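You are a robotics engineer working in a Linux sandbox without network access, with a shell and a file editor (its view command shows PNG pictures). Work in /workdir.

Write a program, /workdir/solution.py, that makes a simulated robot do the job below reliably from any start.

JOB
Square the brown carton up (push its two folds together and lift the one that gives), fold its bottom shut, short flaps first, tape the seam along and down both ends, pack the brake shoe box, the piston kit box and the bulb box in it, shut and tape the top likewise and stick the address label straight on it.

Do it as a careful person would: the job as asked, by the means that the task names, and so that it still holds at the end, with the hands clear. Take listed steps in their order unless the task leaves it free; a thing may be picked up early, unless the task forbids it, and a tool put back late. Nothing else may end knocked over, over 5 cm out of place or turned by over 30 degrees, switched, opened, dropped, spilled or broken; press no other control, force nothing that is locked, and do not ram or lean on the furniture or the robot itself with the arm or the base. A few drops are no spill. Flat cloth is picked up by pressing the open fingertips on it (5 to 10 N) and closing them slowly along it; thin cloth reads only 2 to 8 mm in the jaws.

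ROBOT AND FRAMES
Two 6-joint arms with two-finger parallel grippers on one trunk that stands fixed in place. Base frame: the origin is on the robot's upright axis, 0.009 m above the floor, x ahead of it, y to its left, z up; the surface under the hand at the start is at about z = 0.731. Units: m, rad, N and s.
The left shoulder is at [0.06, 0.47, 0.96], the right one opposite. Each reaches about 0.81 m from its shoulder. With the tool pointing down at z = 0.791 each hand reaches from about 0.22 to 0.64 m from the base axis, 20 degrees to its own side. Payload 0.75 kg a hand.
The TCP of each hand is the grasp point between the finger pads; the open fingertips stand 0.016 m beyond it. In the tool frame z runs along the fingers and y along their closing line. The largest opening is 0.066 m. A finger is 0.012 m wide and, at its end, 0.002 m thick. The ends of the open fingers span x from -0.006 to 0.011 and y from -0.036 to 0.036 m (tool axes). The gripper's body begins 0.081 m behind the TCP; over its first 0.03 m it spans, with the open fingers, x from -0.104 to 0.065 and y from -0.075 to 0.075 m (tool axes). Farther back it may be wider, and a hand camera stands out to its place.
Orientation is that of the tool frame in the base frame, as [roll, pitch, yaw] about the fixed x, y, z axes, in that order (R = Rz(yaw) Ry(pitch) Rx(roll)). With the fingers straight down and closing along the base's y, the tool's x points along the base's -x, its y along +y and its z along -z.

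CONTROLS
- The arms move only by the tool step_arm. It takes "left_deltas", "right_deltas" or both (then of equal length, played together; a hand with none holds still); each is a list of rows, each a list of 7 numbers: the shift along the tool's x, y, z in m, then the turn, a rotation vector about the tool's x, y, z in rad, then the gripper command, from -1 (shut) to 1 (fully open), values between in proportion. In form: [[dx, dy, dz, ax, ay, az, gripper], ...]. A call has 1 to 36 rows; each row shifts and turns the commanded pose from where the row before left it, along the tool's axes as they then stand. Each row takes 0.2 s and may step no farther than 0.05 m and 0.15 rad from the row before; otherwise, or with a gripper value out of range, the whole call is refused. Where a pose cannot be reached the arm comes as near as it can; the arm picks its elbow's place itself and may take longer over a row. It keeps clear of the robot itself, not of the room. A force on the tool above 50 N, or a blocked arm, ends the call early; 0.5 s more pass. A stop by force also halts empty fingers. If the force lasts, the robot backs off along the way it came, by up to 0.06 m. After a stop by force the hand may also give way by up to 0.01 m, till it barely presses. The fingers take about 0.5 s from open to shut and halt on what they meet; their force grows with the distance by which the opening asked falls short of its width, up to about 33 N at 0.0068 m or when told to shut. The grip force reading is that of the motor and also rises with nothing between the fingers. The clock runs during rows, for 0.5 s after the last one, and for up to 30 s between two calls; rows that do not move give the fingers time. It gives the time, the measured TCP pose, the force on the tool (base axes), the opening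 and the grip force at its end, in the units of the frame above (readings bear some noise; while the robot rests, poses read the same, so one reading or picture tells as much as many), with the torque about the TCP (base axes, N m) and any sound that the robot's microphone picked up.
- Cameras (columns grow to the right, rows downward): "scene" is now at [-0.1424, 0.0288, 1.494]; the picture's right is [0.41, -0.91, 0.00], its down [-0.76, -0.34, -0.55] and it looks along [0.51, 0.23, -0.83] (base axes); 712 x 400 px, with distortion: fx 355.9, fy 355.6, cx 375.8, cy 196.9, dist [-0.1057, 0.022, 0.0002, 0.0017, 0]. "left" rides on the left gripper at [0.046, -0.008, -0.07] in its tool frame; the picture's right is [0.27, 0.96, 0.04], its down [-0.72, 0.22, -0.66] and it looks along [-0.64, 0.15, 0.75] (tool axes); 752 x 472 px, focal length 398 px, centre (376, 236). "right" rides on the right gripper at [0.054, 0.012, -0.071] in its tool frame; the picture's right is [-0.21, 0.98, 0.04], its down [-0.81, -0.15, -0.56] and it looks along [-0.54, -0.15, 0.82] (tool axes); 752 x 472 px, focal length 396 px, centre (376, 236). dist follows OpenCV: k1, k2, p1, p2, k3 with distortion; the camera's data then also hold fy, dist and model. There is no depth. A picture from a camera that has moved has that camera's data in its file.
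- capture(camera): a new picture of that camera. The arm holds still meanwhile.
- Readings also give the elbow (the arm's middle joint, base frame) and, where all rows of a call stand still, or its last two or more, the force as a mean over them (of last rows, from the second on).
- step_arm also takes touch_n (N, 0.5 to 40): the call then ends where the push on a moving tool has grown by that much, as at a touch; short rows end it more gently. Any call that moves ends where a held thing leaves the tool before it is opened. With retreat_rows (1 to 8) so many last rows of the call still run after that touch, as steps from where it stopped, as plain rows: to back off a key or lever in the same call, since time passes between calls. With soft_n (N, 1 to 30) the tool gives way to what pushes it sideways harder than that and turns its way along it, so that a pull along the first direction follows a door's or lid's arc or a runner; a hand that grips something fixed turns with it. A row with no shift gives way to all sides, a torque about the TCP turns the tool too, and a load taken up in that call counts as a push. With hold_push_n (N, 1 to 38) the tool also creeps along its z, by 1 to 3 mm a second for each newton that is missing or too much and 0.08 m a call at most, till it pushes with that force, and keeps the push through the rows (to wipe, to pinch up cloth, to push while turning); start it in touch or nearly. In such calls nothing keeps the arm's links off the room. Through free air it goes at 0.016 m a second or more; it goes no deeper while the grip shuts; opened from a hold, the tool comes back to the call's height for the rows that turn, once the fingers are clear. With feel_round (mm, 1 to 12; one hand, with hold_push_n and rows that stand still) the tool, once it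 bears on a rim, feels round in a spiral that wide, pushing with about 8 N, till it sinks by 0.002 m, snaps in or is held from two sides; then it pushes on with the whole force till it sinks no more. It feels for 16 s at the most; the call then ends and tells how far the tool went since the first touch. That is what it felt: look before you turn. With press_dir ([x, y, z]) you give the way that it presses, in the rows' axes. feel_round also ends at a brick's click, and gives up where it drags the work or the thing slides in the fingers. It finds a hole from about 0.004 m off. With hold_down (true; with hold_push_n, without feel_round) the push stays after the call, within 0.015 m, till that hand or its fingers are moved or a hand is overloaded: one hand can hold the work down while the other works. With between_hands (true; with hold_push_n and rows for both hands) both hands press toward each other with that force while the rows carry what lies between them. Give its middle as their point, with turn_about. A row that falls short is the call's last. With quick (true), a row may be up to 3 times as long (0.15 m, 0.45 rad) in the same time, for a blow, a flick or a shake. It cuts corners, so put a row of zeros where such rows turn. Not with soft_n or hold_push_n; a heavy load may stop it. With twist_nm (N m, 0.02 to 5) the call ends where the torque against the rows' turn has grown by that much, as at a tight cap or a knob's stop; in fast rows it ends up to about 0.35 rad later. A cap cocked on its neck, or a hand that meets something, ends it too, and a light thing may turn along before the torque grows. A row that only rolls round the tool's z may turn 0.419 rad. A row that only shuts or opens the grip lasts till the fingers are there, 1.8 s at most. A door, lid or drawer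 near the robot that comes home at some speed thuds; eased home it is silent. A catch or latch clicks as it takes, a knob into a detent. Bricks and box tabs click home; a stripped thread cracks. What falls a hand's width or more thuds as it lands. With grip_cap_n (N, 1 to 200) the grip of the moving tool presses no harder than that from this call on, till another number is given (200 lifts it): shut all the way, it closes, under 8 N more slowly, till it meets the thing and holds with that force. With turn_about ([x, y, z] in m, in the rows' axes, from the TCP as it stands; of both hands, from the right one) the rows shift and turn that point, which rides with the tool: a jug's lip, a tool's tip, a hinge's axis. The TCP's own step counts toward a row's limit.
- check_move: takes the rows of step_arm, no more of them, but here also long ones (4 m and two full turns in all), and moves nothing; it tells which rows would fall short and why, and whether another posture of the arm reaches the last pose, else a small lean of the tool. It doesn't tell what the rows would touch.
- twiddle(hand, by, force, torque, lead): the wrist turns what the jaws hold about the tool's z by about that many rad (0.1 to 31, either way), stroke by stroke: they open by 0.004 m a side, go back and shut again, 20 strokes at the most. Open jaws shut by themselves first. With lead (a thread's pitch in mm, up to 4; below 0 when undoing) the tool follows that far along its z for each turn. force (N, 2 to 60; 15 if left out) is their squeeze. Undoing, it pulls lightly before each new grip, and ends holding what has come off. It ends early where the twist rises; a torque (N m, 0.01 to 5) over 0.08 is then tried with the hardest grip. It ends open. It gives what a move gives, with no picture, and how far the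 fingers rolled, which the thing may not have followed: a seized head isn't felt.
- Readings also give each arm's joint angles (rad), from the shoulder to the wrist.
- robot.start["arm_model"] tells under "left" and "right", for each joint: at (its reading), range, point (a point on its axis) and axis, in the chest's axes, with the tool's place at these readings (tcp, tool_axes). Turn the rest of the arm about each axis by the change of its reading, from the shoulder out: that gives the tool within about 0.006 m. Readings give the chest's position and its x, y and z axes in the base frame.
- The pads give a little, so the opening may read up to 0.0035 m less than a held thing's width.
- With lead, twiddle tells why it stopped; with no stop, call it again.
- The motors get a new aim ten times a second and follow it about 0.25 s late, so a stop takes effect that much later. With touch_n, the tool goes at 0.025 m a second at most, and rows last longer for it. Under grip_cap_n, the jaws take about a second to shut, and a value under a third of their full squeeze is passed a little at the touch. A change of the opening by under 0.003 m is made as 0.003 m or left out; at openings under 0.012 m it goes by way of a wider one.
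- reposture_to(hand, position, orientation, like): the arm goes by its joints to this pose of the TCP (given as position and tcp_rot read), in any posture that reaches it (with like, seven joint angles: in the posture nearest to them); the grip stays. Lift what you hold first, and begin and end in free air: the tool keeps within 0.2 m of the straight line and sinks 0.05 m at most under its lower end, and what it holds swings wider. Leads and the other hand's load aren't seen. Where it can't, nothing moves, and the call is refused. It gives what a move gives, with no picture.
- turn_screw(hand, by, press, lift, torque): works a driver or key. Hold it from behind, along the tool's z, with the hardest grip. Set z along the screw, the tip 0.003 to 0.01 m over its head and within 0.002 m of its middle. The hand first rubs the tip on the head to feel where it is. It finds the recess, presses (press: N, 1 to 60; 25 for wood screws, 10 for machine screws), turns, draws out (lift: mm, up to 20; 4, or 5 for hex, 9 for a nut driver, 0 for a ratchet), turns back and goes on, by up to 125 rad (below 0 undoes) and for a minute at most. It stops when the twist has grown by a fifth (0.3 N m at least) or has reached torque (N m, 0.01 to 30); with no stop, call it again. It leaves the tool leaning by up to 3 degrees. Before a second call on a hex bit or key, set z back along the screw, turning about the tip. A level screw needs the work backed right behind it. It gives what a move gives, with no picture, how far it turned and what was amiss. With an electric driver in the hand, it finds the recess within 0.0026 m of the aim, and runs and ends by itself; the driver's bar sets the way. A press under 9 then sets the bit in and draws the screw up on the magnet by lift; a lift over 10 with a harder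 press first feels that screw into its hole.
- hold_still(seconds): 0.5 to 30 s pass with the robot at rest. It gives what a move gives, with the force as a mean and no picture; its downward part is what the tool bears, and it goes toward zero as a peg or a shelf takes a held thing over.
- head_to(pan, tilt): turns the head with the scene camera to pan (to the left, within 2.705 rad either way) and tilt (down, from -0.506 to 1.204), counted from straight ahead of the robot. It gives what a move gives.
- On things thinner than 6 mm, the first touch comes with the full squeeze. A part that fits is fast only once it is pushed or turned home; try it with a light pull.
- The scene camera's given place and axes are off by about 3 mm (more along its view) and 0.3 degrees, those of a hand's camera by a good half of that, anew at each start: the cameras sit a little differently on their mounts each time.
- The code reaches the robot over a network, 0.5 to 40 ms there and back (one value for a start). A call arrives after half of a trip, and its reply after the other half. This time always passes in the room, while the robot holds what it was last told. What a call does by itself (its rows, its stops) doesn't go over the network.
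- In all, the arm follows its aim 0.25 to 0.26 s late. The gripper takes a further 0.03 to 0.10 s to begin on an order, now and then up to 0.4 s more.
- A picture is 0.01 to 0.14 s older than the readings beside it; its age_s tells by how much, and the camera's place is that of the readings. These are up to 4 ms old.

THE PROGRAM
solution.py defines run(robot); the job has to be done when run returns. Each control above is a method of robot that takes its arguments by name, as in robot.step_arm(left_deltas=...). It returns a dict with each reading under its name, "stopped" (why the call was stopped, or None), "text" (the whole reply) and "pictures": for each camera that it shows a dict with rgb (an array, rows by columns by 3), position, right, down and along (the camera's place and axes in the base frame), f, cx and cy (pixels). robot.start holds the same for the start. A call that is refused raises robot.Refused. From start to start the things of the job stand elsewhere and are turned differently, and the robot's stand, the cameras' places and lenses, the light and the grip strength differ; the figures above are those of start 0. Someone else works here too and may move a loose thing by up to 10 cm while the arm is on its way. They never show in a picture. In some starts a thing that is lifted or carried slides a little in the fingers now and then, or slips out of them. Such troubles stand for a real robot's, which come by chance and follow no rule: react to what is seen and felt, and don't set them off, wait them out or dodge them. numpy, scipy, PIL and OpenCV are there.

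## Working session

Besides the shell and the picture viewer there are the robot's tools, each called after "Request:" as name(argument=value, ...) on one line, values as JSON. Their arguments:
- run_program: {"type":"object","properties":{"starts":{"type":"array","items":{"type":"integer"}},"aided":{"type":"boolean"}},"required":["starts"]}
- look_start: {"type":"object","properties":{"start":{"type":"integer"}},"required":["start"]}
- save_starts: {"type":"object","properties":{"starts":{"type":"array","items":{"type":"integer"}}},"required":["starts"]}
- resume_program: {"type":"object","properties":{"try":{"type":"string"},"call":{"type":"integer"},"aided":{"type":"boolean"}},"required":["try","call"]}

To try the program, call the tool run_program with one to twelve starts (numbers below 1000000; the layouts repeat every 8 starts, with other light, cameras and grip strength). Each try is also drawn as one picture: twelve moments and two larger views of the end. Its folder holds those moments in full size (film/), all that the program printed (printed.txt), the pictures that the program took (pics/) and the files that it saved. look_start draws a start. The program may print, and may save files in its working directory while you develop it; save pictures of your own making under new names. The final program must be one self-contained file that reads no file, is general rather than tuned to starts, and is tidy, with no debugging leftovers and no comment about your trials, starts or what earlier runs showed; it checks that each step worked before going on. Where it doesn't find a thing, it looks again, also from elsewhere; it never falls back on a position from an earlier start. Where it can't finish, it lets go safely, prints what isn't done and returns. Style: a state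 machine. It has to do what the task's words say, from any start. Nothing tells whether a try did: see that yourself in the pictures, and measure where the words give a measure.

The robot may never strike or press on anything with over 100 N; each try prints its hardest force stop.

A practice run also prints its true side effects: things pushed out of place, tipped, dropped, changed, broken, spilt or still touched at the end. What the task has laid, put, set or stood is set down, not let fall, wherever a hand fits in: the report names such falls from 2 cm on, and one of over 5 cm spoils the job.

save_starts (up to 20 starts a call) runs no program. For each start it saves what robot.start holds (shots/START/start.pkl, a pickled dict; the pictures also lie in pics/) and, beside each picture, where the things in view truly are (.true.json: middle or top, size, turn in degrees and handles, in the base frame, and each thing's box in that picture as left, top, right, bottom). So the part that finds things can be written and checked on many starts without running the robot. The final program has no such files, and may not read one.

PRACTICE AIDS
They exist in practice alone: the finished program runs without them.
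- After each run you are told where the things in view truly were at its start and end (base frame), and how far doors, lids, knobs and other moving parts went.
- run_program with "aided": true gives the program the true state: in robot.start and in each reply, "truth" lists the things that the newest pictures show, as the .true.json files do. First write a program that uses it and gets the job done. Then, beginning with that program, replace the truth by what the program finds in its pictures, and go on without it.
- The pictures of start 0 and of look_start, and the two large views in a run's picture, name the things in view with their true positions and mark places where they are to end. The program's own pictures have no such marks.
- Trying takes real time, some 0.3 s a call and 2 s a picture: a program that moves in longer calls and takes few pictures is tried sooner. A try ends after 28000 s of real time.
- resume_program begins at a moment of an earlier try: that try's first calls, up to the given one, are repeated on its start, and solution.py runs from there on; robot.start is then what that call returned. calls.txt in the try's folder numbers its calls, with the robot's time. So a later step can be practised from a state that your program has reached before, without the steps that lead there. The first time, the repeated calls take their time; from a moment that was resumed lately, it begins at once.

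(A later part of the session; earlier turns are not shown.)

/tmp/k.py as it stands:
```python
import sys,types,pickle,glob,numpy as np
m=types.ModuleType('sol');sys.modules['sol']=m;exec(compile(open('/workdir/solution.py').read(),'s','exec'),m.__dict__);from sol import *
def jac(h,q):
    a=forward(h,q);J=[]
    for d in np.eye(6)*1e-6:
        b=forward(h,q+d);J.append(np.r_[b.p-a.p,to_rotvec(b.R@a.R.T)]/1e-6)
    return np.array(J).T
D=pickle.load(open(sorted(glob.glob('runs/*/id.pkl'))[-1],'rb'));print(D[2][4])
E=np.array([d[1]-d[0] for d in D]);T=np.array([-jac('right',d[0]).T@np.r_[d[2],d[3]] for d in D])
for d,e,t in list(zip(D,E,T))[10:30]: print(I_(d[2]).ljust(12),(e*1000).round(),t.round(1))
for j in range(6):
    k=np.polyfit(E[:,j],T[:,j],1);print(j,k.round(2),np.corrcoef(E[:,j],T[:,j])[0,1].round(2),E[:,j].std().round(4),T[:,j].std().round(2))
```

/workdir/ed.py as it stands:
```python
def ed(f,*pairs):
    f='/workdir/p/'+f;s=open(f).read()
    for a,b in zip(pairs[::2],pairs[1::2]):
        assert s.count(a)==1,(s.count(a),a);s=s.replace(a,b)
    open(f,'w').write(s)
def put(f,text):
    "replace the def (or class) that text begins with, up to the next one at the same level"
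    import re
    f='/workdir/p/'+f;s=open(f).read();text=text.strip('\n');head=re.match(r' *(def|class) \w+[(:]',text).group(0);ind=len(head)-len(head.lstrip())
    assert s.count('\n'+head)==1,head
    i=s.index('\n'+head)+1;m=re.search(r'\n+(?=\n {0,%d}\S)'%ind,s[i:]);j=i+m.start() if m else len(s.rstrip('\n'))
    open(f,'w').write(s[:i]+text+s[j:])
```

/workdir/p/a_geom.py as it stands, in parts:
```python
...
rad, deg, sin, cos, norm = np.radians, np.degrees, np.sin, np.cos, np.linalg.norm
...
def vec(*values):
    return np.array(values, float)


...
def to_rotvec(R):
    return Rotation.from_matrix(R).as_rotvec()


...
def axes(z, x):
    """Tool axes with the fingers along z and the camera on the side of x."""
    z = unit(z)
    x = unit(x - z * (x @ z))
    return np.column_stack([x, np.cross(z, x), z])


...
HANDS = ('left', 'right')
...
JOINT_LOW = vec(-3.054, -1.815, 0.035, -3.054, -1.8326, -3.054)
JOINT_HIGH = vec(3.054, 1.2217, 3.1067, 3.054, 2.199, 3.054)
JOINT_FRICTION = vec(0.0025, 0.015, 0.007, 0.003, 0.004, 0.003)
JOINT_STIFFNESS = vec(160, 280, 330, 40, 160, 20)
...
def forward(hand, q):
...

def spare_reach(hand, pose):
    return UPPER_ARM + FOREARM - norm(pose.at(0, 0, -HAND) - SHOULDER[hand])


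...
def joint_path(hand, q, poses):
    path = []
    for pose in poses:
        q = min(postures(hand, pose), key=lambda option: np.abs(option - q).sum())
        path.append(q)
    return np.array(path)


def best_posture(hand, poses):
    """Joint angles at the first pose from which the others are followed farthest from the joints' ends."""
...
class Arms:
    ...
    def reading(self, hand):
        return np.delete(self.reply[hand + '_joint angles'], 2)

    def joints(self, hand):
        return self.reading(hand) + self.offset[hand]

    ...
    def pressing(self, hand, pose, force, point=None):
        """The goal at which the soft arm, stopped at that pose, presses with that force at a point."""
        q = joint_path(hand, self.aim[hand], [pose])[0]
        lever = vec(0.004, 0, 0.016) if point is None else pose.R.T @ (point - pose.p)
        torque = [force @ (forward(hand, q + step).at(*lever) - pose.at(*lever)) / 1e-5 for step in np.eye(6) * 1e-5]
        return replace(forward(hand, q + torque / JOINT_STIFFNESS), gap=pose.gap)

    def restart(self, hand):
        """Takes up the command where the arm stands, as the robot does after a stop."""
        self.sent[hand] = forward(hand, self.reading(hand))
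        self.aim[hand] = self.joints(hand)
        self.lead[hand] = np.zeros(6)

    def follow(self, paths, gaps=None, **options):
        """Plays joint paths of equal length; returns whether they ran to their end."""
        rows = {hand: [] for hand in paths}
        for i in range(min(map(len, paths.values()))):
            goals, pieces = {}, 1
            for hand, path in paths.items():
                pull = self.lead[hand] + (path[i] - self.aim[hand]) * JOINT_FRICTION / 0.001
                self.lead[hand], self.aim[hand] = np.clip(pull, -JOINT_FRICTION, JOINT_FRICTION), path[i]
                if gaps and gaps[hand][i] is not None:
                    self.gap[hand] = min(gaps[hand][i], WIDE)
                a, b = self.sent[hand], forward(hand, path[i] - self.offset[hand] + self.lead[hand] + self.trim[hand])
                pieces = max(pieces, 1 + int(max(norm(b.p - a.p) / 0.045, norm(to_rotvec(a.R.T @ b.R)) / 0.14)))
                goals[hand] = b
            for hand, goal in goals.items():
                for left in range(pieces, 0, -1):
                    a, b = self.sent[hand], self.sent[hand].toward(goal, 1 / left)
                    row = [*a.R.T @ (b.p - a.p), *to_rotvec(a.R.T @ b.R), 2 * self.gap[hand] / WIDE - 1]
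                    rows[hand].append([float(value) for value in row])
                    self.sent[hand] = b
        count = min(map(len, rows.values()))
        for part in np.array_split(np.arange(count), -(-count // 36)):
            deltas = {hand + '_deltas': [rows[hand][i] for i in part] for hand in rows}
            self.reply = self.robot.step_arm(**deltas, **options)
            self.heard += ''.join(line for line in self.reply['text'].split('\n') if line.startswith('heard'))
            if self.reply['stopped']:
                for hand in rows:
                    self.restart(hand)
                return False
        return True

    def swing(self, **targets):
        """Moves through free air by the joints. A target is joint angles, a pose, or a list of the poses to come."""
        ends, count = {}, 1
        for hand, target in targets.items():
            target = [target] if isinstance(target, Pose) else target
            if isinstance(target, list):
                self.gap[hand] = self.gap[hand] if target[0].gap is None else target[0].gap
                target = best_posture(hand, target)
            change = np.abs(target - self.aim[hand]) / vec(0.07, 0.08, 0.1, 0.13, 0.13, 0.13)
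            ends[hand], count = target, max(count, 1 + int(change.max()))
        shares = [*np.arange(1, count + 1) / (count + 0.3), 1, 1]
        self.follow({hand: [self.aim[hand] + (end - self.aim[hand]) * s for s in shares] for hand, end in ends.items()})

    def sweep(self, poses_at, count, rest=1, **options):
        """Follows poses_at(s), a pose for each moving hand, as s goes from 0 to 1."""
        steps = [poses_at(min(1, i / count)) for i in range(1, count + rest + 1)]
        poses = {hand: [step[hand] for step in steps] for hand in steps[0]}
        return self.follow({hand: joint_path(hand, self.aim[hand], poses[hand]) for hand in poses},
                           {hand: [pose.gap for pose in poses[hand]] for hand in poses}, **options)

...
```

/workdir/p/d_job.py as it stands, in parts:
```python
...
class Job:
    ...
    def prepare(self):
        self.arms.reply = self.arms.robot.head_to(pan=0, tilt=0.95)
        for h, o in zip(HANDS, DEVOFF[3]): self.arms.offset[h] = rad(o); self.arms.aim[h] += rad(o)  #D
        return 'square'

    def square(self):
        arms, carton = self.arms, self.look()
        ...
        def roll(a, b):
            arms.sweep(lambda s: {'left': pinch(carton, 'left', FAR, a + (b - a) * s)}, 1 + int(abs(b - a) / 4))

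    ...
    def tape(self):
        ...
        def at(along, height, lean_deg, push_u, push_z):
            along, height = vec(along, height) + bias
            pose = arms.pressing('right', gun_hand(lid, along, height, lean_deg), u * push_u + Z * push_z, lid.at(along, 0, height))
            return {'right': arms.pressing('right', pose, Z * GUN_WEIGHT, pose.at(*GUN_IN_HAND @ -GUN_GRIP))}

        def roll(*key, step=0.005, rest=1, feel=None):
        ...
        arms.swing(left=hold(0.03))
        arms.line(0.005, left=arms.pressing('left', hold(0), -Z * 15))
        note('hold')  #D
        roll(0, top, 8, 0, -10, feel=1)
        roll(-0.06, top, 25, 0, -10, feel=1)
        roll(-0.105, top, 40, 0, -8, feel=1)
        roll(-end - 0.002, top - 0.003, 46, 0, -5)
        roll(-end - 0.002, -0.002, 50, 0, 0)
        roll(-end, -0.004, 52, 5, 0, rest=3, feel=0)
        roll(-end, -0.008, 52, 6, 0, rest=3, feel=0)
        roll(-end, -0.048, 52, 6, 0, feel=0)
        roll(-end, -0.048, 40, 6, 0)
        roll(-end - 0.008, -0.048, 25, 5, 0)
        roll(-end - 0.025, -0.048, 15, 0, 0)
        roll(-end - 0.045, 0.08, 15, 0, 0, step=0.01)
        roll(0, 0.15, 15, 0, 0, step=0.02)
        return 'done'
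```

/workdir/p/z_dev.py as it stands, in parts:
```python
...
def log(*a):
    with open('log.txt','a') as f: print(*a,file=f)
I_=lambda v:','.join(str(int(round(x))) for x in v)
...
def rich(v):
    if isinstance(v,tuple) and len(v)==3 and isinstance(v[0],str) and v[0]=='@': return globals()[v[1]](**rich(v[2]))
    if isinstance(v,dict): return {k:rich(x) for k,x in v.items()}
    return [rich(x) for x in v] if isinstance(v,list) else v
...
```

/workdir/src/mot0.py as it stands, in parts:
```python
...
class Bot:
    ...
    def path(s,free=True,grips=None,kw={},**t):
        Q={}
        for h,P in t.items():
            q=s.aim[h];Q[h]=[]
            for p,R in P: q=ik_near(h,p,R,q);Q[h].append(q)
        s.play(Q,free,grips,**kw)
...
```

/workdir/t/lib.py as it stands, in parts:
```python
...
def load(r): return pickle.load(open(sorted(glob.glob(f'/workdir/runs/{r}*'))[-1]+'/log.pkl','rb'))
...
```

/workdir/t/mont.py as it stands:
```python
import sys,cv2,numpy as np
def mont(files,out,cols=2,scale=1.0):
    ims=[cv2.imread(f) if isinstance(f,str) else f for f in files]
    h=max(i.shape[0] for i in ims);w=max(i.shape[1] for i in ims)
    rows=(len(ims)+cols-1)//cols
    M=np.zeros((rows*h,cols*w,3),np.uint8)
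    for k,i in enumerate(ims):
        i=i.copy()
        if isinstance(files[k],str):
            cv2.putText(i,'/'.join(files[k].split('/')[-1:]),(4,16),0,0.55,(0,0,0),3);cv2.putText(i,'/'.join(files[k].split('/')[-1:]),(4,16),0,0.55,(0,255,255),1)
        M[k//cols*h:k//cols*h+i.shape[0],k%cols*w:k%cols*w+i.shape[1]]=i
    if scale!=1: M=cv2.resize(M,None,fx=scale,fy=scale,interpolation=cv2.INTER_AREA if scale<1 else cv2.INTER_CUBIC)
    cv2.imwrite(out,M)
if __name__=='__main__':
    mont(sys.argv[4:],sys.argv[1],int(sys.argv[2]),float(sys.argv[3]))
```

Request:
resume_program(try="051_start3", call=107)

```text
start 3: the program ran to its end; ended at 258 s after 49 calls; force stops 0; side effects: pa carton back bottom is still touched; pa carton front bottom is still touched; pa gun is still touched; picture: runs/057_start3/film.png
truly, at the start (base frame, m): brown carton middle [0.428, 0.043, 0.735], turned -87.0 degrees; brake shoe box middle [0.302, 0.265, 0.755], turned -77.0 degrees; brown carton inside top [0.383, 0.041, 0.811], turned -87.0 degrees; piston kit box middle [0.388, 0.317, 0.757], turned -77.0 degrees; bulb box middle [0.465, 0.276, 0.753], turned -92.0 degrees; address label middle [0.573, 0.283, 0.808], turned -82.0 degrees; label feeder middle [0.598, 0.287, 0.77], turned -82.0 degrees; brown carton left bottom flap middle [0.341, 0.074, 0.741], turned to 0.0 degrees (shut 90.0, open 0.0); brown carton front bottom flap middle [0.339, 0.038, 0.735], turned to 0.0 degrees (shut 90.0, open 0.0); brown carton back bottom flap middle [0.348, -0.111, 0.744], turned to 0.0 degrees (shut 90.0, open 0.0); brown carton left wall middle [0.426, 0.078, 0.741], turned to 2.0 degrees (shut 90.0, open 0.0); brown carton back wall middle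 [0.436, -0.106, 0.744], turned to 178.0 degrees (shut 90.0, open 0.0); brown carton left top flap middle [0.511, 0.083, 0.741], turned to 0.0 degrees (shut 90.0, open 0.0); brown carton front top flap middle [0.517, 0.048, 0.735], turned to 0.0 degrees (shut 90.0, open 0.0); brown carton back top flap middle [0.525, -0.101, 0.744], turned to 0.0 degrees (shut 90.0, open 0.0)
truly, at the end (base frame, m): brown carton middle [0.333, -0.147, 0.859], turned -48.0 degrees; brake shoe box middle [0.302, 0.265, 0.755], turned -77.0 degrees; brown carton inside top [0.389, -0.095, 0.904], turned -48.0 degrees; piston kit box middle [0.388, 0.317, 0.757], turned -77.0 degrees; bulb box middle [0.465, 0.276, 0.753], turned -92.0 degrees; address label middle [0.573, 0.283, 0.808], turned -82.0 degrees; brown carton left bottom flap middle [0.34, -0.04, 0.906], turned to 90.0 degrees (shut 90.0, open 0.0); brown carton back bottom flap middle [0.418, -0.069, 0.91], turned to 90.0 degrees (shut 90.0, open 0.0); brown carton front bottom flap middle [0.361, -0.121, 0.91], turned to 90.3 degrees (shut 90.0, open 0.0); red tape gun middle [0.423, -0.442, 0.983], turned -89.0 degrees; brown carton left wall middle [0.314, -0.012, 0.859], turned to 90.2 degrees (shut 90.0, open 0.0); brown carton right bottom flap middle [0.438, -0.15, 0.906], turned to 90.0 degrees (shut 90.0, open 0.0); brown carton right wall middle [0.464, -0.178, 0.859], turned to 90.2 degrees (shut 90.0, open 0.0); brown carton left top flap middle [0.315, -0.012, 0.774], turned to 0.0 degrees (shut 90.0, open 0.0); brown carton front top flap middle [0.336, -0.143, 0.77], turned to 6.6 degrees (shut 90.0, open 0.0); brown carton right top flap middle [0.464, -0.178, 0.774], turned to 0.0 degrees (shut 90.0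, open 0.0)
truly, parts that move: brown carton left bottom flap turns from 90 (shut) to 0 (open) degrees: 0 at the start, 0 to 90 on the way, 90 at the end; brown carton front bottom flap turns from 90 (shut) to 0 (open) degrees: 0 at the start, 0 to 90.3 on the way, 90.3 at the end; brown carton back bottom flap turns from 90 (shut) to 0 (open) degrees: 0 at the start, 0 to 90.1 on the way, 90 at the end; brown carton left wall turns from 90 (shut) to 0 (open) degrees: 2 at the start, 2 to 90.3 on the way, 90.2 at the end; brown carton back wall turns from 90 (shut) to 0 (open) degrees: 178 at the start, 178 to 178 on the way, 178 at the end; brown carton left top flap turns from 90 (shut) to 0 (open) degrees: 0 at the start, 0 to 0 on the way, 0 at the end; brown carton front top flap turns from 90 (shut) to 0 (open) degrees: 0 at the start, 0 to 6.6 on the way, 6.6 at the end; brown carton back top flap turns from 90 (shut) to 0 (open) degrees: 0 at the start, 0 to 0 on the way, 0 at the end
```

```bash
cd /workdir && ./L
```

```text
== 0 ident call 107 t=190
trim 2,-15,-7,-27,5,26 -1,-9,-14,-3,11,10
0 1 25,21,21,21
0 0 12,14,14,14
1 1 4,1,1,1
1 0 -38,-36,-36,-36
2 1 -7,-7,-7,-7
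2 0 -27,-23,-23,-23
3 1 -17,-22,-22,-22
3 0 -37,-33,-33,-33
4 1 1,-2,-2,-2
4 0 -13,-8,-8,-8
5 1 38,36,36,36
5 0 20,20,20,20
== 1 done call 156 t=258
```

```bash
cd /workdir && sed -i '/^D=pickle/,$d' /tmp/k.py && cp /tmp/k.py t/sol.py && cat >> /tmp/k.py <<'E'
for r in ('048','050','051','052','055'):
    S,tr=pickle.load(open(glob.glob(f'runs/{r}*')[0]+'/saves.pkl','rb'))
    for st,n,blob,rep in S:
        a=rich(pickle.loads(blob)[1]);o=[]
        for h in HANDS:
            q=np.delete(rep[h+'_joint angles'],2);qc=joint_path(h,q,[a['sent'][h]])[0]
            o+=[I_((qc-q)*1000).ljust(26),I_(to_rotvec(a['sent'][h].R@forward(h,q).R.T)*1000).ljust(14)]
        print(r,st[:6].ljust(6),str(n).ljust(3),*o)
E
python3 /tmp/k.py; grep -h "STOP\|note" runs/048*/log.txt runs/051*/log.txt
```

```text
048 prepar 0   0,0,0,0,0,0                0,0,0          0,0,0,0,0,0                0,0,0         
048 square 1   0,0,0,0,2,0                1,2,0          0,0,-2,-1,2,-1             0,-1,1        
048 stand  25  -4,-25,-4,-2,-1,6          0,-25,8        7,-27,-3,-17,2,18          -17,-17,0     
048 fold_s 43  -4,-24,8,-5,-1,14          -16,-1,0       -3,-28,-19,-7,-1,15        -8,-34,0      
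048 fold_l 52  1,-9,4,-5,8,2              5,2,2          29,-17,-7,-31,8,29         -36,-4,0      
048 take_g 85  16,-20,-19,-24,8,17        23,-32,1       29,-31,-3,-28,15,33        -33,-9,-4     
048 press_ 97  16,-20,-17,-24,8,17        23,-31,1       17,-54,-10,-29,9,23        -15,-61,-3    
050 fold_s 43  -4,-24,8,-5,-1,14          -16,-1,0       -3,-28,-19,-7,-1,15        -8,-34,0      
050 fold_l 64  11,-11,1,-9,4,9            8,-6,-2        25,-19,-11,-30,10,24       -35,-7,1      
050 take_g 97  9,-9,-18,-7,10,10          6,-16,1        32,-22,-15,-30,4,33        -40,-21,-2    
050 press_ 110 9,-7,-18,-6,8,10           5,-16,1        10,-34,-17,-25,1,12        -12,-55,0     
051 stand  25  -4,-25,-4,-2,-1,6          0,-25,8        7,-27,-3,-17,2,18          -17,-17,0     
051 fold_s 42  0,-24,4,4,8,7              -20,6,2        -1,-35,-19,-9,-2,11        -7,-46,0      
051 fold_l 63  -3,-8,-4,-3,8,0            3,-4,2         37,-23,-5,-30,3,35         -37,-12,2     
051 press_ 80  -4,-6,-20,-8,9,6           7,-18,11       25,-21,-12,-26,16,28       -31,-6,-3     
051 take_g 94  3,29,8,14,-6,-8            23,24,-8       32,-21,-28,-30,16,29       -40,-19,3     
051 tape   107 3,29,10,14,-5,-7           25,26,-7       12,-32,-35,-18,21,13       -6,-50,1      
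052 tape   107 3,29,10,14,-5,-7           25,26,-7       12,-32,-35,-18,21,13       -6,-50,1      
052 done   147 -3,17,19,0,-12,-12         16,12,0        1,-27,-31,8,7,-29          36,-20,5      
055 tape   107 3,29,10,14,-5,-7           25,26,-7       12,-32,-35,-18,21,13       -6,-50,1      
055 done   159 -3,39,17,-16,-8,-5         44,23,0        4,-26,-24,56,1,-81         15,-40,1      
  STOP 66 stopped in row 7 (left hand): the arm was blocked; the commanded pose is now the measured one
  STOP 68 stopped in row 5 (left hand): the arm was blocked; the commanded pose is now the measured one
  STOP 80 stopped in row 17 (left hand): the arm was blocked; the commanded pose is now the measured one
  STOP 82 stopped in row 4 (left hand): the arm was blocked; the commanded pose is now the measured one
  STOP 84 stopped in row 5 (left hand): the held thing left the tool; the commanded pose is now the measured one
```

```bash
cd /workdir && cat > p/y_dev_exp.py <<'E'
def ident(self):
    global JOINT_FRICTION
    a=self.arms;JOINT_FRICTION=JOINT_FRICTION*0;h='right'
    log(a.reply[h+'_position'],a.reply[h+'_tcp_rot'],forward(h,a.reading(h)).p)
    def tour():
        for q0 in rad([(-15,-10,115,0,70,0),(50,-10,115,0,70,0),(50,20,70,30,70,60),(-15,20,70,-40,70,-60)]):
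            e=[]
            for d in(1,-1):
                a.swing(right=q0+0.08*d);a.follow({h:[q0]*6});e.append(a.aim[h]-a.joints(h))
            log(I_(deg(q0)).ljust(24),'mean',I_((e[0]+e[1])*500).ljust(24),'fric',I_((e[1]-e[0])*500),'fk',I_((a.reply[h+'_position']-forward(h,a.reading(h)).p)*1e4))
    tour()
    q=rad(vec(20,0,100,0,70,0));P=forward(h,q);t=a.reply['time_s']
    a.reply=a.robot.reposture_to(hand=h,position=list(P.p),orientation=list(Rotation.from_matrix(P.R).as_euler('xyz')),like=list(np.insert(q,2,0)))
    log(a.reply['time_s']-t,I_((q-a.reading(h))*1000));a.sent[h]=P;a.aim[h]=q
    tour()
    return 'done'
Job.ident=ident
E
./mk2 -state ident -w none
```

```text
(no output)
```

Request:
run_program(starts=[3], aided=true)

```text
start 3: the program ran to its end; ended at 84 s after 33 calls; force stops 0; side effects: none; picture: runs/058_start3/film.png
truly, at the start (base frame, m): brown carton middle [0.428, 0.043, 0.735], turned -87.0 degrees; brake shoe box middle [0.302, 0.265, 0.755], turned -77.0 degrees; brown carton inside top [0.383, 0.041, 0.811], turned -87.0 degrees; piston kit box middle [0.388, 0.317, 0.757], turned -77.0 degrees; bulb box middle [0.465, 0.276, 0.753], turned -92.0 degrees; address label middle [0.573, 0.283, 0.808], turned -82.0 degrees; label feeder middle [0.598, 0.287, 0.77], turned -82.0 degrees; brown carton left bottom flap middle [0.341, 0.074, 0.741], turned to 0.0 degrees (shut 90.0, open 0.0); brown carton front bottom flap middle [0.339, 0.038, 0.735], turned to 0.0 degrees (shut 90.0, open 0.0); brown carton back bottom flap middle [0.348, -0.111, 0.744], turned to 0.0 degrees (shut 90.0, open 0.0); brown carton left wall middle [0.426, 0.078, 0.741], turned to 2.0 degrees (shut 90.0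, open 0.0); brown carton back wall middle [0.436, -0.106, 0.744], turned to 178.0 degrees (shut 90.0, open 0.0); brown carton left top flap middle [0.511, 0.083, 0.741], turned to 0.0 degrees (shut 90.0, open 0.0); brown carton front top flap middle [0.517, 0.048, 0.735], turned to 0.0 degrees (shut 90.0, open 0.0); brown carton back top flap middle [0.525, -0.101, 0.744], turned to 0.0 degrees (shut 90.0, open 0.0)
truly, at the end (base frame, m): brown carton middle [0.428, 0.043, 0.735], turned -87.0 degrees; brake shoe box middle [0.302, 0.265, 0.755], turned -77.0 degrees; brown carton inside top [0.383, 0.041, 0.811], turned -87.0 degrees; piston kit box middle [0.388, 0.317, 0.757], turned -77.0 degrees; bulb box middle [0.465, 0.276, 0.753], turned -92.0 degrees; address label middle [0.573, 0.283, 0.808], turned -82.0 degrees; label feeder middle [0.598, 0.287, 0.77], turned -82.0 degrees; brown carton left bottom flap middle [0.341, 0.074, 0.741], turned to 0.0 degrees (shut 90.0, open 0.0); brown carton left wall middle [0.426, 0.078, 0.741], turned to 2.0 degrees (shut 90.0, open 0.0); folded pink t-shirt middle [0.388, -0.679, 0.762], turned -89.0 degrees; brown carton left top flap middle [0.511, 0.083, 0.741], turned to 0.0 degrees (shut 90.0, open 0.0); folded pink t-shirt middle [0.384, -0.688, 0.742], turned -92.0 degrees; brown carton front bottom flap middle [0.339, 0.038, 0.735], turned to 0.0 degrees (shut 90.0, open 0.0); brown carton front top flap middle [0.517, 0.048, 0.735], turned to 0.0 degrees (shut 90.0, open 0.0)
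truly, parts that move: brown carton left bottom flap turns from 90 (shut) to 0 (open) degrees: 0 at the start, 0 to 0 on the way, 0 at the end; brown carton front bottom flap turns from 90 (shut) to 0 (open) degrees: 0 at the start, 0 to 0 on the way, 0 at the end; brown carton back bottom flap turns from 90 (shut) to 0 (open) degrees: 0 at the start, 0 to 0 on the way, 0 at the end; brown carton left wall turns from 90 (shut) to 0 (open) degrees: 2 at the start, 2 to 2 on the way, 2 at the end; brown carton back wall turns from 90 (shut) to 0 (open) degrees: 178 at the start, 178 to 178 on the way, 178 at the end; brown carton left top flap turns from 90 (shut) to 0 (open) degrees: 0 at the start, 0 to 0 on the way, 0 at the end; brown carton front top flap turns from 90 (shut) to 0 (open) degrees: 0 at the start, 0 to 0 on the way, 0 at the end; brown carton back top flap turns from 90 (shut) to 0 (open) degrees: 0 at the start, 0 to 0 on the way, 0 at the end
```

```bash
cd /workdir && ./L; python3 -c "
import pickle
for i in range(8):
    s=pickle.load(open(f'shots/{i}/start.pkl','rb'));print([s[h+k] for h in('left','right') for k in('_position','_tcp_rot')])"
```

```text
== 0 ident call 0 t=0
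[0.2908, 0.0013, 1.0565] [-3.14, -0.001, -3.14] [0.2908 0.0016 1.0562]
-15,-10,115,0,70,0       mean 18,-10,-8,-27,3,26       fric 4,17,8,4,1,4 fk -1,-2,-3
50,-10,115,0,70,0        mean 4,6,-7,-6,4,10           fric 3,16,3,-1,5,2 fk 2,3,5
50,20,70,30,70,60        mean 3,-2,-9,-4,4,5           fric 4,28,-6,-3,7,7 fk 0,-4,-3
-15,20,70,-40,70,-60     mean 10,-18,-14,-28,9,2       fric 0,25,-2,5,7,-2 fk -2,0,-5
1.5 2,-37,1,9,2,5
-15,-10,115,0,70,0       mean 2,-17,-1,0,-3,2          fric 0,13,4,3,7,4 fk -2,1,-1
50,-10,115,0,70,0        mean 1,-12,-8,-1,0,4          fric -1,16,3,1,7,-4 fk 4,-2,-5
50,20,70,30,70,60        mean -1,-25,-8,0,-2,1         fric -1,26,0,0,6,-2 fk 2,-1,-5
-15,20,70,-40,70,-60     mean 1,-23,-11,-1,-1,2        fric 6,17,11,3,7,5 fk 0,5,0
== 1 done call 33 t=84
[[0.3689, 0.1967, 0.9856], [3.132, -0.009, -3.142], [0.32, -0.1526, 1.029], [-3.131, -0.007, 3.141]]
[[0.4406, 0.4016, 1.0092], [3.138, -0.011, 3.141], [0.2885, 0.0258, 0.9793], [-3.126, -0.007, -3.14]]
[[0.3971, 0.2151, 1.0138], [3.133, -0.009, 3.14], [0.2803, -0.0725, 1.0586], [-3.131, -0.005, -3.141]]
[[0.3646, 0.3362, 0.9808], [3.138, -0.012, -3.141], [0.2908, 0.0013, 1.0565], [-3.14, -0.001, -3.14]]
[[0.3272, 0.1364, 1.0373], [3.129, -0.009, 3.141], [0.3265, -0.1369, 1.0173], [-3.133, -0.009, 3.142]]
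[[0.3185, 0.1548, 1.0384], [3.131, -0.01, 3.14], [0.2795, -0.0784, 1.0525], [-3.129, -0.007, -3.141]]
[[0.3203, 0.1528, 1.0658], [3.133, -0.007, 3.14], [0.3683, -0.1993, 1.0289], [-3.134, -0.007, -3.14]]
[[0.3197, 0.1525, 1.0468], [3.135, -0.007, -3.142], [0.3656, -0.2035, 0.9969], [-3.133, -0.007, -3.14]]
```

```bash
cd /workdir
cat > /tmp/e.py <<'E'
from ed import *
ed('a_geom.py','''    def follow(self''','''    def reposture(self, hand, q):
        """Goes to joint angles by the robot's own planner, which also fixes the commanded pose outright."""
        q = q - self.offset[hand]
        pose = forward(hand, q)
        self.reply = self.robot.reposture_to(hand=hand, position=pose.p.tolist(), like=np.insert(q, 2, 0).tolist(),
                                             orientation=Rotation.from_matrix(pose.R).as_euler('xyz').tolist())
        self.restart(hand)
        self.sent[hand] = pose

    def follow(self''')
E
PYTHONPATH=. python3 /tmp/e.py
cat > p/y_dev_exp.py <<'E'
def ident(self):
    global JOINT_FRICTION
    a=self.arms;JOINT_FRICTION=JOINT_FRICTION*0;D=[];g=np.random.default_rng(1)
    for h in HANDS: a.reposture(h,rad(vec(10,-10,105,0,70,0)))
    while len(D)<50:
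        q0=rad(g.uniform((0,-30,25,-90,25,-120),(35,55,135,90,100,120)))
        if forward('left',q0).p[2]<0.93: continue
        e={h:[] for h in HANDS}
        for d in(1,-1):
            a.swing(left=q0+0.07*d,right=q0+0.07*d);a.follow({h:[q0+0.07*d*s for s in(0.7,0.4,0.15,0,0,0)] for h in HANDS})
            for h in HANDS: e[h].append(a.aim[h]-a.joints(h))
        D+=[(h,q0,*e[h]) for h in HANDS]
    pickle.dump(D,open('id.pkl','wb'));return 'done'
Job.ident=ident
E
./mk2 -state ident -w none
```

```text
(no output)
```

Request:
run_program(starts=[3,0], aided=true)

```text
start 3: the program ran to its end; ended at 237 s after 103 calls; force stops 0; side effects: none; picture: runs/059_start3/film.png
truly, at the start (base frame, m): brown carton middle [0.428, 0.043, 0.735], turned -87.0 degrees; brake shoe box middle [0.302, 0.265, 0.755], turned -77.0 degrees; brown carton inside top [0.383, 0.041, 0.811], turned -87.0 degrees; piston kit box middle [0.388, 0.317, 0.757], turned -77.0 degrees; bulb box middle [0.465, 0.276, 0.753], turned -92.0 degrees; address label middle [0.573, 0.283, 0.808], turned -82.0 degrees; label feeder middle [0.598, 0.287, 0.77], turned -82.0 degrees; brown carton left bottom flap middle [0.341, 0.074, 0.741], turned to 0.0 degrees (shut 90.0, open 0.0); brown carton front bottom flap middle [0.339, 0.038, 0.735], turned to 0.0 degrees (shut 90.0, open 0.0); brown carton back bottom flap middle [0.348, -0.111, 0.744], turned to 0.0 degrees (shut 90.0, open 0.0); brown carton left wall middle [0.426, 0.078, 0.741], turned to 2.0 degrees (shut 90.0, open 0.0); brown carton back wall middle [0.436, -0.106, 0.744], turned to 178.0 degrees (shut 90.0, open 0.0); brown carton left top flap middle [0.511, 0.083, 0.741], turned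 to 0.0 degrees (shut 90.0, open 0.0); brown carton front top flap middle [0.517, 0.048, 0.735], turned to 0.0 degrees (shut 90.0, open 0.0); brown carton back top flap middle [0.525, -0.101, 0.744], turned to 0.0 degrees (shut 90.0, open 0.0)
truly, at the end (base frame, m): brown carton middle [0.428, 0.043, 0.735], turned -87.0 degrees; brake shoe box middle [0.302, 0.265, 0.755], turned -77.0 degrees; brown carton inside top [0.383, 0.041, 0.811], turned -87.0 degrees; piston kit box middle [0.388, 0.317, 0.757], turned -77.0 degrees; bulb box middle [0.465, 0.276, 0.753], turned -92.0 degrees; address label middle [0.573, 0.283, 0.808], turned -82.0 degrees; folded pink t-shirt middle [0.388, -0.679, 0.762], turned -89.0 degrees
truly, parts that move: brown carton left bottom flap turns from 90 (shut) to 0 (open) degrees: 0 at the start, 0 to 0 on the way, 0 at the end; brown carton front bottom flap turns from 90 (shut) to 0 (open) degrees: 0 at the start, 0 to 0 on the way, 0 at the end; brown carton back bottom flap turns from 90 (shut) to 0 (open) degrees: 0 at the start, 0 to 0 on the way, 0 at the end; brown carton left wall turns from 90 (shut) to 0 (open) degrees: 2 at the start, 2 to 2 on the way, 2 at the end; brown carton back wall turns from 90 (shut) to 0 (open) degrees: 178 at the start, 178 to 178 on the way, 178 at the end; brown carton left top flap turns from 90 (shut) to 0 (open) degrees: 0 at the start, 0 to 0 on the way, 0 at the end; brown carton front top flap turns from 90 (shut) to 0 (open) degrees: 0 at the start, 0 to 0 on the way, 0 at the end; brown carton back top flap turns from 90 (shut) to 0 (open) degrees: 0 at the start, 0 to 0 on the way, 0 at the end

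start 0: the program ran to its end; ended at 232 s after 103 calls; force stops 6, the hardest at 66 N; side effects: none; picture: runs/059_start0/film.png
truly, at the start (base frame, m): brown carton middle [0.451, -0.078, 0.733], turned -102.0 degrees; brake shoe box middle [0.369, 0.165, 0.751], turned -101.0 degrees; brown carton inside top [0.407, -0.068, 0.81], turned -102.0 degrees; piston kit box middle [0.481, 0.194, 0.752], turned -119.0 degrees; bulb box middle [0.538, 0.12, 0.749], turned -104.0 degrees; address label middle [0.648, 0.125, 0.806], turned -102.0 degrees; brown carton back bottom flap middle [0.333, -0.205, 0.742], turned to 0.0 degrees (shut 90.0, open 0.0); brown carton back wall middle [0.42, -0.224, 0.742], turned to 178.0 degrees (shut 90.0, open 0.0); brown carton front bottom flap middle [0.364, -0.059, 0.733], turned to 0.0 degrees (shut 90.0, open 0.0); brown carton left bottom flap middle [0.375, -0.025, 0.74], turned to 0.0 degrees (shut 90.0, open 0.0); brown carton left wall middle [0.459, -0.043, 0.74], turned to 2.0 degrees (shut 90.0, open 0.0); brown carton back top flap middle [0.506, -0.243, 0.742], turned to 0.0 degrees (shut 90.0, open 0.0); brown carton front top flap middle [0.538, -0.096, 0.733], turned to 0.0 degrees (shut 90.0, open 0.0); brown carton left top flap middle [0.542, -0.061, 0.74], turned to 0.0 degrees (shut 90.0, open 0.0); label feeder middle [0.674, 0.12, 0.769], turned -102.0 degrees; red tape gun middle [0.403, -0.457, 0.76], turned -69.0 degrees
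truly, at the end (base frame, m): brown carton middle [0.451, -0.078, 0.733], turned -102.0 degrees; brake shoe box middle [0.369, 0.165, 0.751], turned -101.0 degrees; brown carton inside top [0.407, -0.068, 0.81], turned -102.0 degrees; piston kit box middle [0.481, 0.194, 0.752], turned -119.0 degrees; bulb box middle [0.538, 0.12, 0.749], turned -104.0 degrees; address label middle [0.648, 0.125, 0.806], turned -102.0 degrees; red tape gun middle [0.403, -0.457, 0.76], turned -69.0 degrees
truly, parts that move: brown carton back bottom flap turns from 90 (shut) to 0 (open) degrees: 0 at the start, 0 to 0 on the way, 0 at the end; brown carton back wall turns from 90 (shut) to 0 (open) degrees: 178 at the start, 178 to 178 on the way, 178 at the end; brown carton front bottom flap turns from 90 (shut) to 0 (open) degrees: 0 at the start, 0 to 0 on the way, 0 at the end; brown carton left bottom flap turns from 90 (shut) to 0 (open) degrees: 0 at the start, 0 to 0 on the way, 0 at the end; brown carton left wall turns from 90 (shut) to 0 (open) degrees: 2 at the start, 2 to 2 on the way, 2 at the end; brown carton back top flap turns from 90 (shut) to 0 (open) degrees: 0 at the start, 0 to 0 on the way, 0 at the end; brown carton front top flap turns from 90 (shut) to 0 (open) degrees: 0 at the start, 0 to 0 on the way, 0 at the end; brown carton left top flap turns from 90 (shut) to 0 (open) degrees: 0 at the start, 0 to 0 on the way, 0 at the end
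```

```bash
cd /workdir && ./L; cat t/sol.py - > /tmp/k.py <<'E'
for f in sorted(glob.glob('runs/*/id.pkl'))[-2:]:
  for h in HANDS:
    D=[d for d in pickle.load(open(f,'rb')) if d[0]==h];Q=np.array([d[1] for d in D]);M=np.array([(d[2]+d[3])*500 for d in D]);F=np.array([(d[3]-d[2])*500 for d in D])
    def tq(q,z): return np.array([(forward(h,q+d).at(0,0,z)-forward(h,q).at(0,0,z))[2]/1e-6 for d in np.eye(6)*1e-6])
    G=np.array([tq(q,-0.14) for q in Q]);print(f[5:15],h)
    for j in range(6):
        g=G[:,j];k=g@M[:,j]/(g@g+1e-9);c=np.linalg.lstsq(np.c_[abs(g),g*0+1],F[:,j],rcond=1e-4)[0]
        print(f'  {j} sag {k:.0f}/m res {(M[:,j]-k*g).mean():.1f}+-{(M[:,j]-k*g).std():.1f} | fric {c[1]:.1f}+{c[0]:.0f}/m mean {F[:,j].mean():.1f} res {(F[:,j]-c[0]*abs(g)-c[1]).std():.1f}')
E
python3 /tmp/k.py
```

```text
== 0 ident call 0 t=0
== 1 done call 103 t=237
059_start0 left
  0 sag 0/m res -0.6+-7.0 | fric 2.1+0/m mean 2.1 res 2.7
  1 sag 8/m res 3.8+-17.0 | fric 7.6+20/m mean 14.8 res 4.6
  2 sag 44/m res -1.3+-17.4 | fric -7.8+47/m mean 6.2 res 3.0
  3 sag -55/m res 5.6+-16.1 | fric 1.3+53/m mean 2.9 res 4.4
  4 sag -214/m res 1.4+-10.7 | fric 3.9+-32/m mean 3.1 res 2.7
  5 sag 0/m res 1.8+-18.5 | fric 0.5+0/m mean 0.5 res 3.5
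059_start0 right
  0 sag 0/m res -4.5+-5.3 | fric 2.3+0/m mean 2.3 res 1.2
  1 sag 27/m res 1.9+-8.3 | fric 9.6+20/m mean 17.0 res 4.1
  2 sag 13/m res -0.1+-3.7 | fric -6.7+42/m mean 6.0 res 3.0
  3 sag 97/m res 3.3+-5.9 | fric 2.5+12/m mean 2.9 res 3.5
  4 sag 102/m res -0.9+-4.3 | fric 3.3+9/m mean 3.5 res 1.8
  5 sag 0/m res -1.1+-4.2 | fric 1.0+0/m mean 1.0 res 2.9
059_start3 left
  0 sag 0/m res 2.2+-2.6 | fric 3.3+0/m mean 3.3 res 1.9
  1 sag 62/m res 0.3+-5.3 | fric 2.2+34/m mean 14.7 res 2.2
  2 sag 6/m res -0.2+-8.1 | fric 30.4+-76/m mean 7.8 res 3.8
  3 sag 124/m res -1.9+-3.6 | fric 0.8+12/m mean 1.2 res 3.7
  4 sag 122/m res -0.4+-4.5 | fric 1.6+14/m mean 1.9 res 2.9
  5 sag 0/m res 3.1+-4.0 | fric 3.7+0/m mean 3.7 res 3.1
059_start3 right
  0 sag 0/m res 1.5+-2.9 | fric 2.4+0/m mean 2.4 res 2.0
  1 sag 59/m res -0.1+-4.7 | fric 9.1+21/m mean 16.8 res 2.1
  2 sag 10/m res -0.1+-7.7 | fric -8.6+47/m mean 5.6 res 3.3
  3 sag 110/m res -0.9+-3.1 | fric 2.3+9/m mean 2.6 res 2.8
  4 sag 25/m res -0.5+-4.5 | fric 3.4+0/m mean 3.4 res 2.0
  5 sag 0/m res 1.2+-3.9 | fric 1.1+0/m mean 1.1 res 3.0
```

```bash
cd /workdir && cut -c1-110 runs/059_start0/log.txt; cat t/sol.py - > /tmp/k.py <<'E'
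S,tr=pickle.load(open('runs/059_start0/saves.pkl','rb'))
for n,st,aim,r in tr:
    if r['stopped']: print(n,r['left_position'],r['right_position'],r['left_force'])
E
python3 /tmp/k.py
cat > /tmp/e.py <<'E'
from ed import *
ed('a_geom.py','JOINT_FRICTION = vec(0.0025, 0.015, 0.007, 0.003, 0.004, 0.003)','''JOINT_FRICTION = vec(0.0025, 0.015, 0.006, 0.0025, 0.0035, 0.002)
JOINT_SAG = vec(0, 0.055, 0.012, 0.11, 0.07, 0)''',
'''def spare_reach(''','''def joint_torques(hand, q, lever, force):
    """The torques that exert a force at a point given in the tool's axes."""
    point = forward(hand, q).at(*lever)
    return np.array([force @ (forward(hand, q + step).at(*lever) - point) for step in np.eye(6) * 1e-5]) / 1e-5


def spare_reach(''',
'''        torque = [force @ (forward(hand, q + step).at(*lever) - pose.at(*lever)) / 1e-5 for step in np.eye(6) * 1e-5]
        return replace(forward(hand, q + torque / JOINT_STIFFNESS), gap=pose.gap)''','''        return replace(forward(hand, q + joint_torques(hand, q, lever, force) / JOINT_STIFFNESS), gap=pose.gap)''',
'''                a, b = self.sent[hand], forward(hand, path[i] - self.offset[hand] + self.lead[hand] + self.trim[hand])
''','''                a, b = self.sent[hand], forward(hand, self.command(hand))
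''',
'''            if self.reply['stopped']:
                for hand in rows:
                    self.restart(hand)
''','''            if self.reply['stopped'] or 'out of reach' in self.reply['text']:
                for hand in rows:
                    self.reposture(hand, self.joints(hand))
''')
s=open('p/a_geom.py').read();i=s.index('    def restart(');j=s.index('    def follow(')
s=s[:i]+'''    def command(self, hand):
        """The joint readings to ask for so that the arm comes to rest on its aim."""
        sag = JOINT_SAG * joint_torques(hand, self.aim[hand], (0, 0, -0.14), Z)
        return self.aim[hand] - self.offset[hand] + self.lead[hand] + self.trim[hand] + sag

    def reposture(self, hand, q):
        """Goes to joint angles by the robot's own planner, which also sets the commanded pose outright."""
        self.aim[hand], self.lead[hand], self.trim[hand] = q, np.zeros(6), np.zeros(6)
        asked = np.clip(self.command(hand), JOINT_LOW + 0.02, JOINT_HIGH - 0.02)
        pose = self.sent[hand] = forward(hand, asked)
        self.reply = self.robot.reposture_to(hand=hand, position=pose.p.tolist(), like=np.insert(asked, 2, 0).tolist(),
                                             orientation=Rotation.from_matrix(pose.R).as_euler('xyz').tolist())

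'''+s[j:]
open('p/a_geom.py','w').write(s)
put('a_geom.py','''
    def swing(self, **targets):
        """Moves through free air by the joints. A target is joint angles, a pose, or a list of the poses to come."""
        ends, count = {}, 1
        for hand, target in targets.items():
            target = [target] if isinstance(target, Pose) else target
            if isinstance(target, list):
                self.gap[hand] = self.gap[hand] if target[0].gap is None else target[0].gap
                target = best_posture(hand, target)
            start, self.trim[hand] = self.aim[hand], np.zeros(6)
            if start[4] * target[4] < 0:
                before, after = sorted(np.clip((vec(-0.2, 0.2) - start[4]) / (target[4] - start[4]), 0, 1))
                self.swing(**{hand: start + (target - start) * before})
                self.reposture(hand, start + (target - start) * after)
            change = np.abs(target - self.aim[hand]) / vec(0.07, 0.08, 0.1, 0.13, 0.13, 0.13)
            ends[hand], count = target, max(count, 1 + int(change.max()))
        shares = [*np.arange(1, count + 1) / (count + 0.3), 1, 1]
        self.follow({hand: [self.aim[hand] + (end - self.aim[hand]) * s for s in shares] for hand, end in ends.items()})
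''')
ed('d_job.py','''self.arms.aim[h] += rad(o)  #D
''','''self.arms.aim[h] += rad(o)  #D
        for hand in HANDS:
            self.arms.reposture(hand, self.arms.joints(hand))
''','''        roll(-end, -0.004, 52, 5, 0, rest=3, feel=0)
        roll(-end, -0.008, 52, 6, 0, rest=3, feel=0)
        roll(-end, -0.048, 52, 6, 0, feel=0)
''','''        roll(-end, -0.004, 56, 5, 0, rest=3, feel=0)
        roll(-end, -0.012, 58, 7, 0, rest=3, feel=0)
        roll(-end, -0.03, 58, 7, 0, feel=0)
        roll(-end, -0.048, 58, 9, 0, feel=0)
''')
E
PYTHONPATH=. python3 /tmp/e.py; rm p/y_dev_exp.py; ./mk2 && python3 t/dry2.py
```

```text
== 0 ident call 0 t=0
  STOP 17 stopped in row 3 (left hand): the force on the tool passed its limit at 58 N (the readings are from 
  STOP 18 stopped in row 4 (left hand): the force on the tool passed its limit at 50 N (the readings are from 
  STOP 23 stopped in row 15 (left hand): the force on the tool passed its limit at 60 N (the readings are from
  STOP 24 stopped in row 4 (left hand): the force on the tool passed its limit at 62 N (the readings are from 
  STOP 25 stopped in row 3 (left hand): the force on the tool passed its limit at 66 N (the readings are from 
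  STOP 26 stopped in row 4 (left hand): the force on the tool passed its limit at 53 N (the readings are from 
== 1 done call 103 t=232
17 [0.4534, 0.5207, 1.0289] [0.4638, -0.5458, 1.0827] [0.0, 0.4, -0.5]
18 [0.4541, 0.5202, 1.0287] [0.4649, -0.5483, 1.0845] [0.8, -0.8, 0.5]
23 [0.5162, 0.4999, 1.0856] [0.5287, -0.5371, 1.0852] [0.1, -1.7, 0.8]
24 [0.5198, 0.4989, 1.0802] [0.5335, -0.5568, 1.1043] [7.8, -4.3, 3.4]
25 [0.5218, 0.4985, 1.0816] [0.5407, -0.5791, 1.1301] [-0.7, -1.5, 0.1]
26 [0.5226, 0.4981, 1.0804] [0.5408, -0.5995, 1.1541] [-1.8, -0.8, -0.1]
square call 5 right limit/jump 2 [ 58.  41.  33.   5. 105.  43.] 0.011
stand call 26 left limit/jump 1 [ 10.  11. 117.  51.  10. -96.] 0.241
stand call 33 left limit/jump 16 [  57.   20.  138. -176.   47.  -99.] 0.333
fold_short call 40 left limit/jump 4 [  61.    1.  125. -171.   -1.  -80.] 0.273
fold_long call 60 left limit/jump 3 [  11.   -8.  120.  174.  -66. -161.] 0.252
fold_long call 62 left limit/jump 17 [  34.   -0.  127. -161.   -8.  175.] 0.285
fold_long call 63 left limit/jump 2 [ 35.   8. 127. -45.  -2.  59.] 0.286
fold_long call 68 left limit/jump 1 [ 38.  17. 120.  47.  -4. -37.] 0.254
fold_long call 78 left limit/jump 13 [  13.  -25.  118.  175.  -96. -145.] 0.244
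press_flaps call 79 left limit/jump 22 [  39.   30.   70. -167.  -63. -179.] 0.077
press_flaps call 80 left limit/jump 5 [  41.   40.   68. -166.  -55. -179.] 0.072
press_flaps call 81 left limit/jump 3 [  42.   38.   69. -167.  -54. -178.] 0.076
press_flaps call 83 left limit/jump 18 [  44.   42.   73. -166.  -47. -178.] 0.087
press_flaps call 85 left limit/jump 2 [  44.   42.   74. -165.  -46. -178.] 0.089
press_flaps call 86 left limit/jump 8 [  47.   41.   73. -168.  -47. -174.] 0.085
press_flaps call 88 left limit/jump 6 [  51.   45.   72.  176.  -47. -164.] 0.083
tape call 120 right limit/jump 5 [ 27.  -6. 133. -14.  -8.  -6.] 0.311
tape call 122 left limit/jump 5 [  51.   39.   71.  176.  -52. -164.] 0.08
tape call 123 left limit/jump 1 [  48.   42.   69. -177.  -56. -165.] 0.075
tape call 124 left limit/jump 12 [  32.   49.   67. -147.  -73. -175.] 0.07
dry ok 153
```

```bash
cd /workdir && python3 -c "
import sys;sys.path.insert(0,'t')
from mont import mont;import cv2,glob
mont([cv2.resize(cv2.imread(glob.glob(f'shots/{i}/pics/*scene.png')[0]),None,fx=0.7,fy=0.7,interpolation=cv2.INTER_AREA) for i in (0,1,2,3,4,5,6,7,8)],'t/a.png',3)"; ls runs/059_start0/film
```

```text
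00_0s.png
01_17s.png
02_36s.png
03_51s.png
04_66s.png
05_95s.png
06_114s.png
07_139s.png
08_157s.png
09_176s.png
10_210s.png
11_232s.png
```

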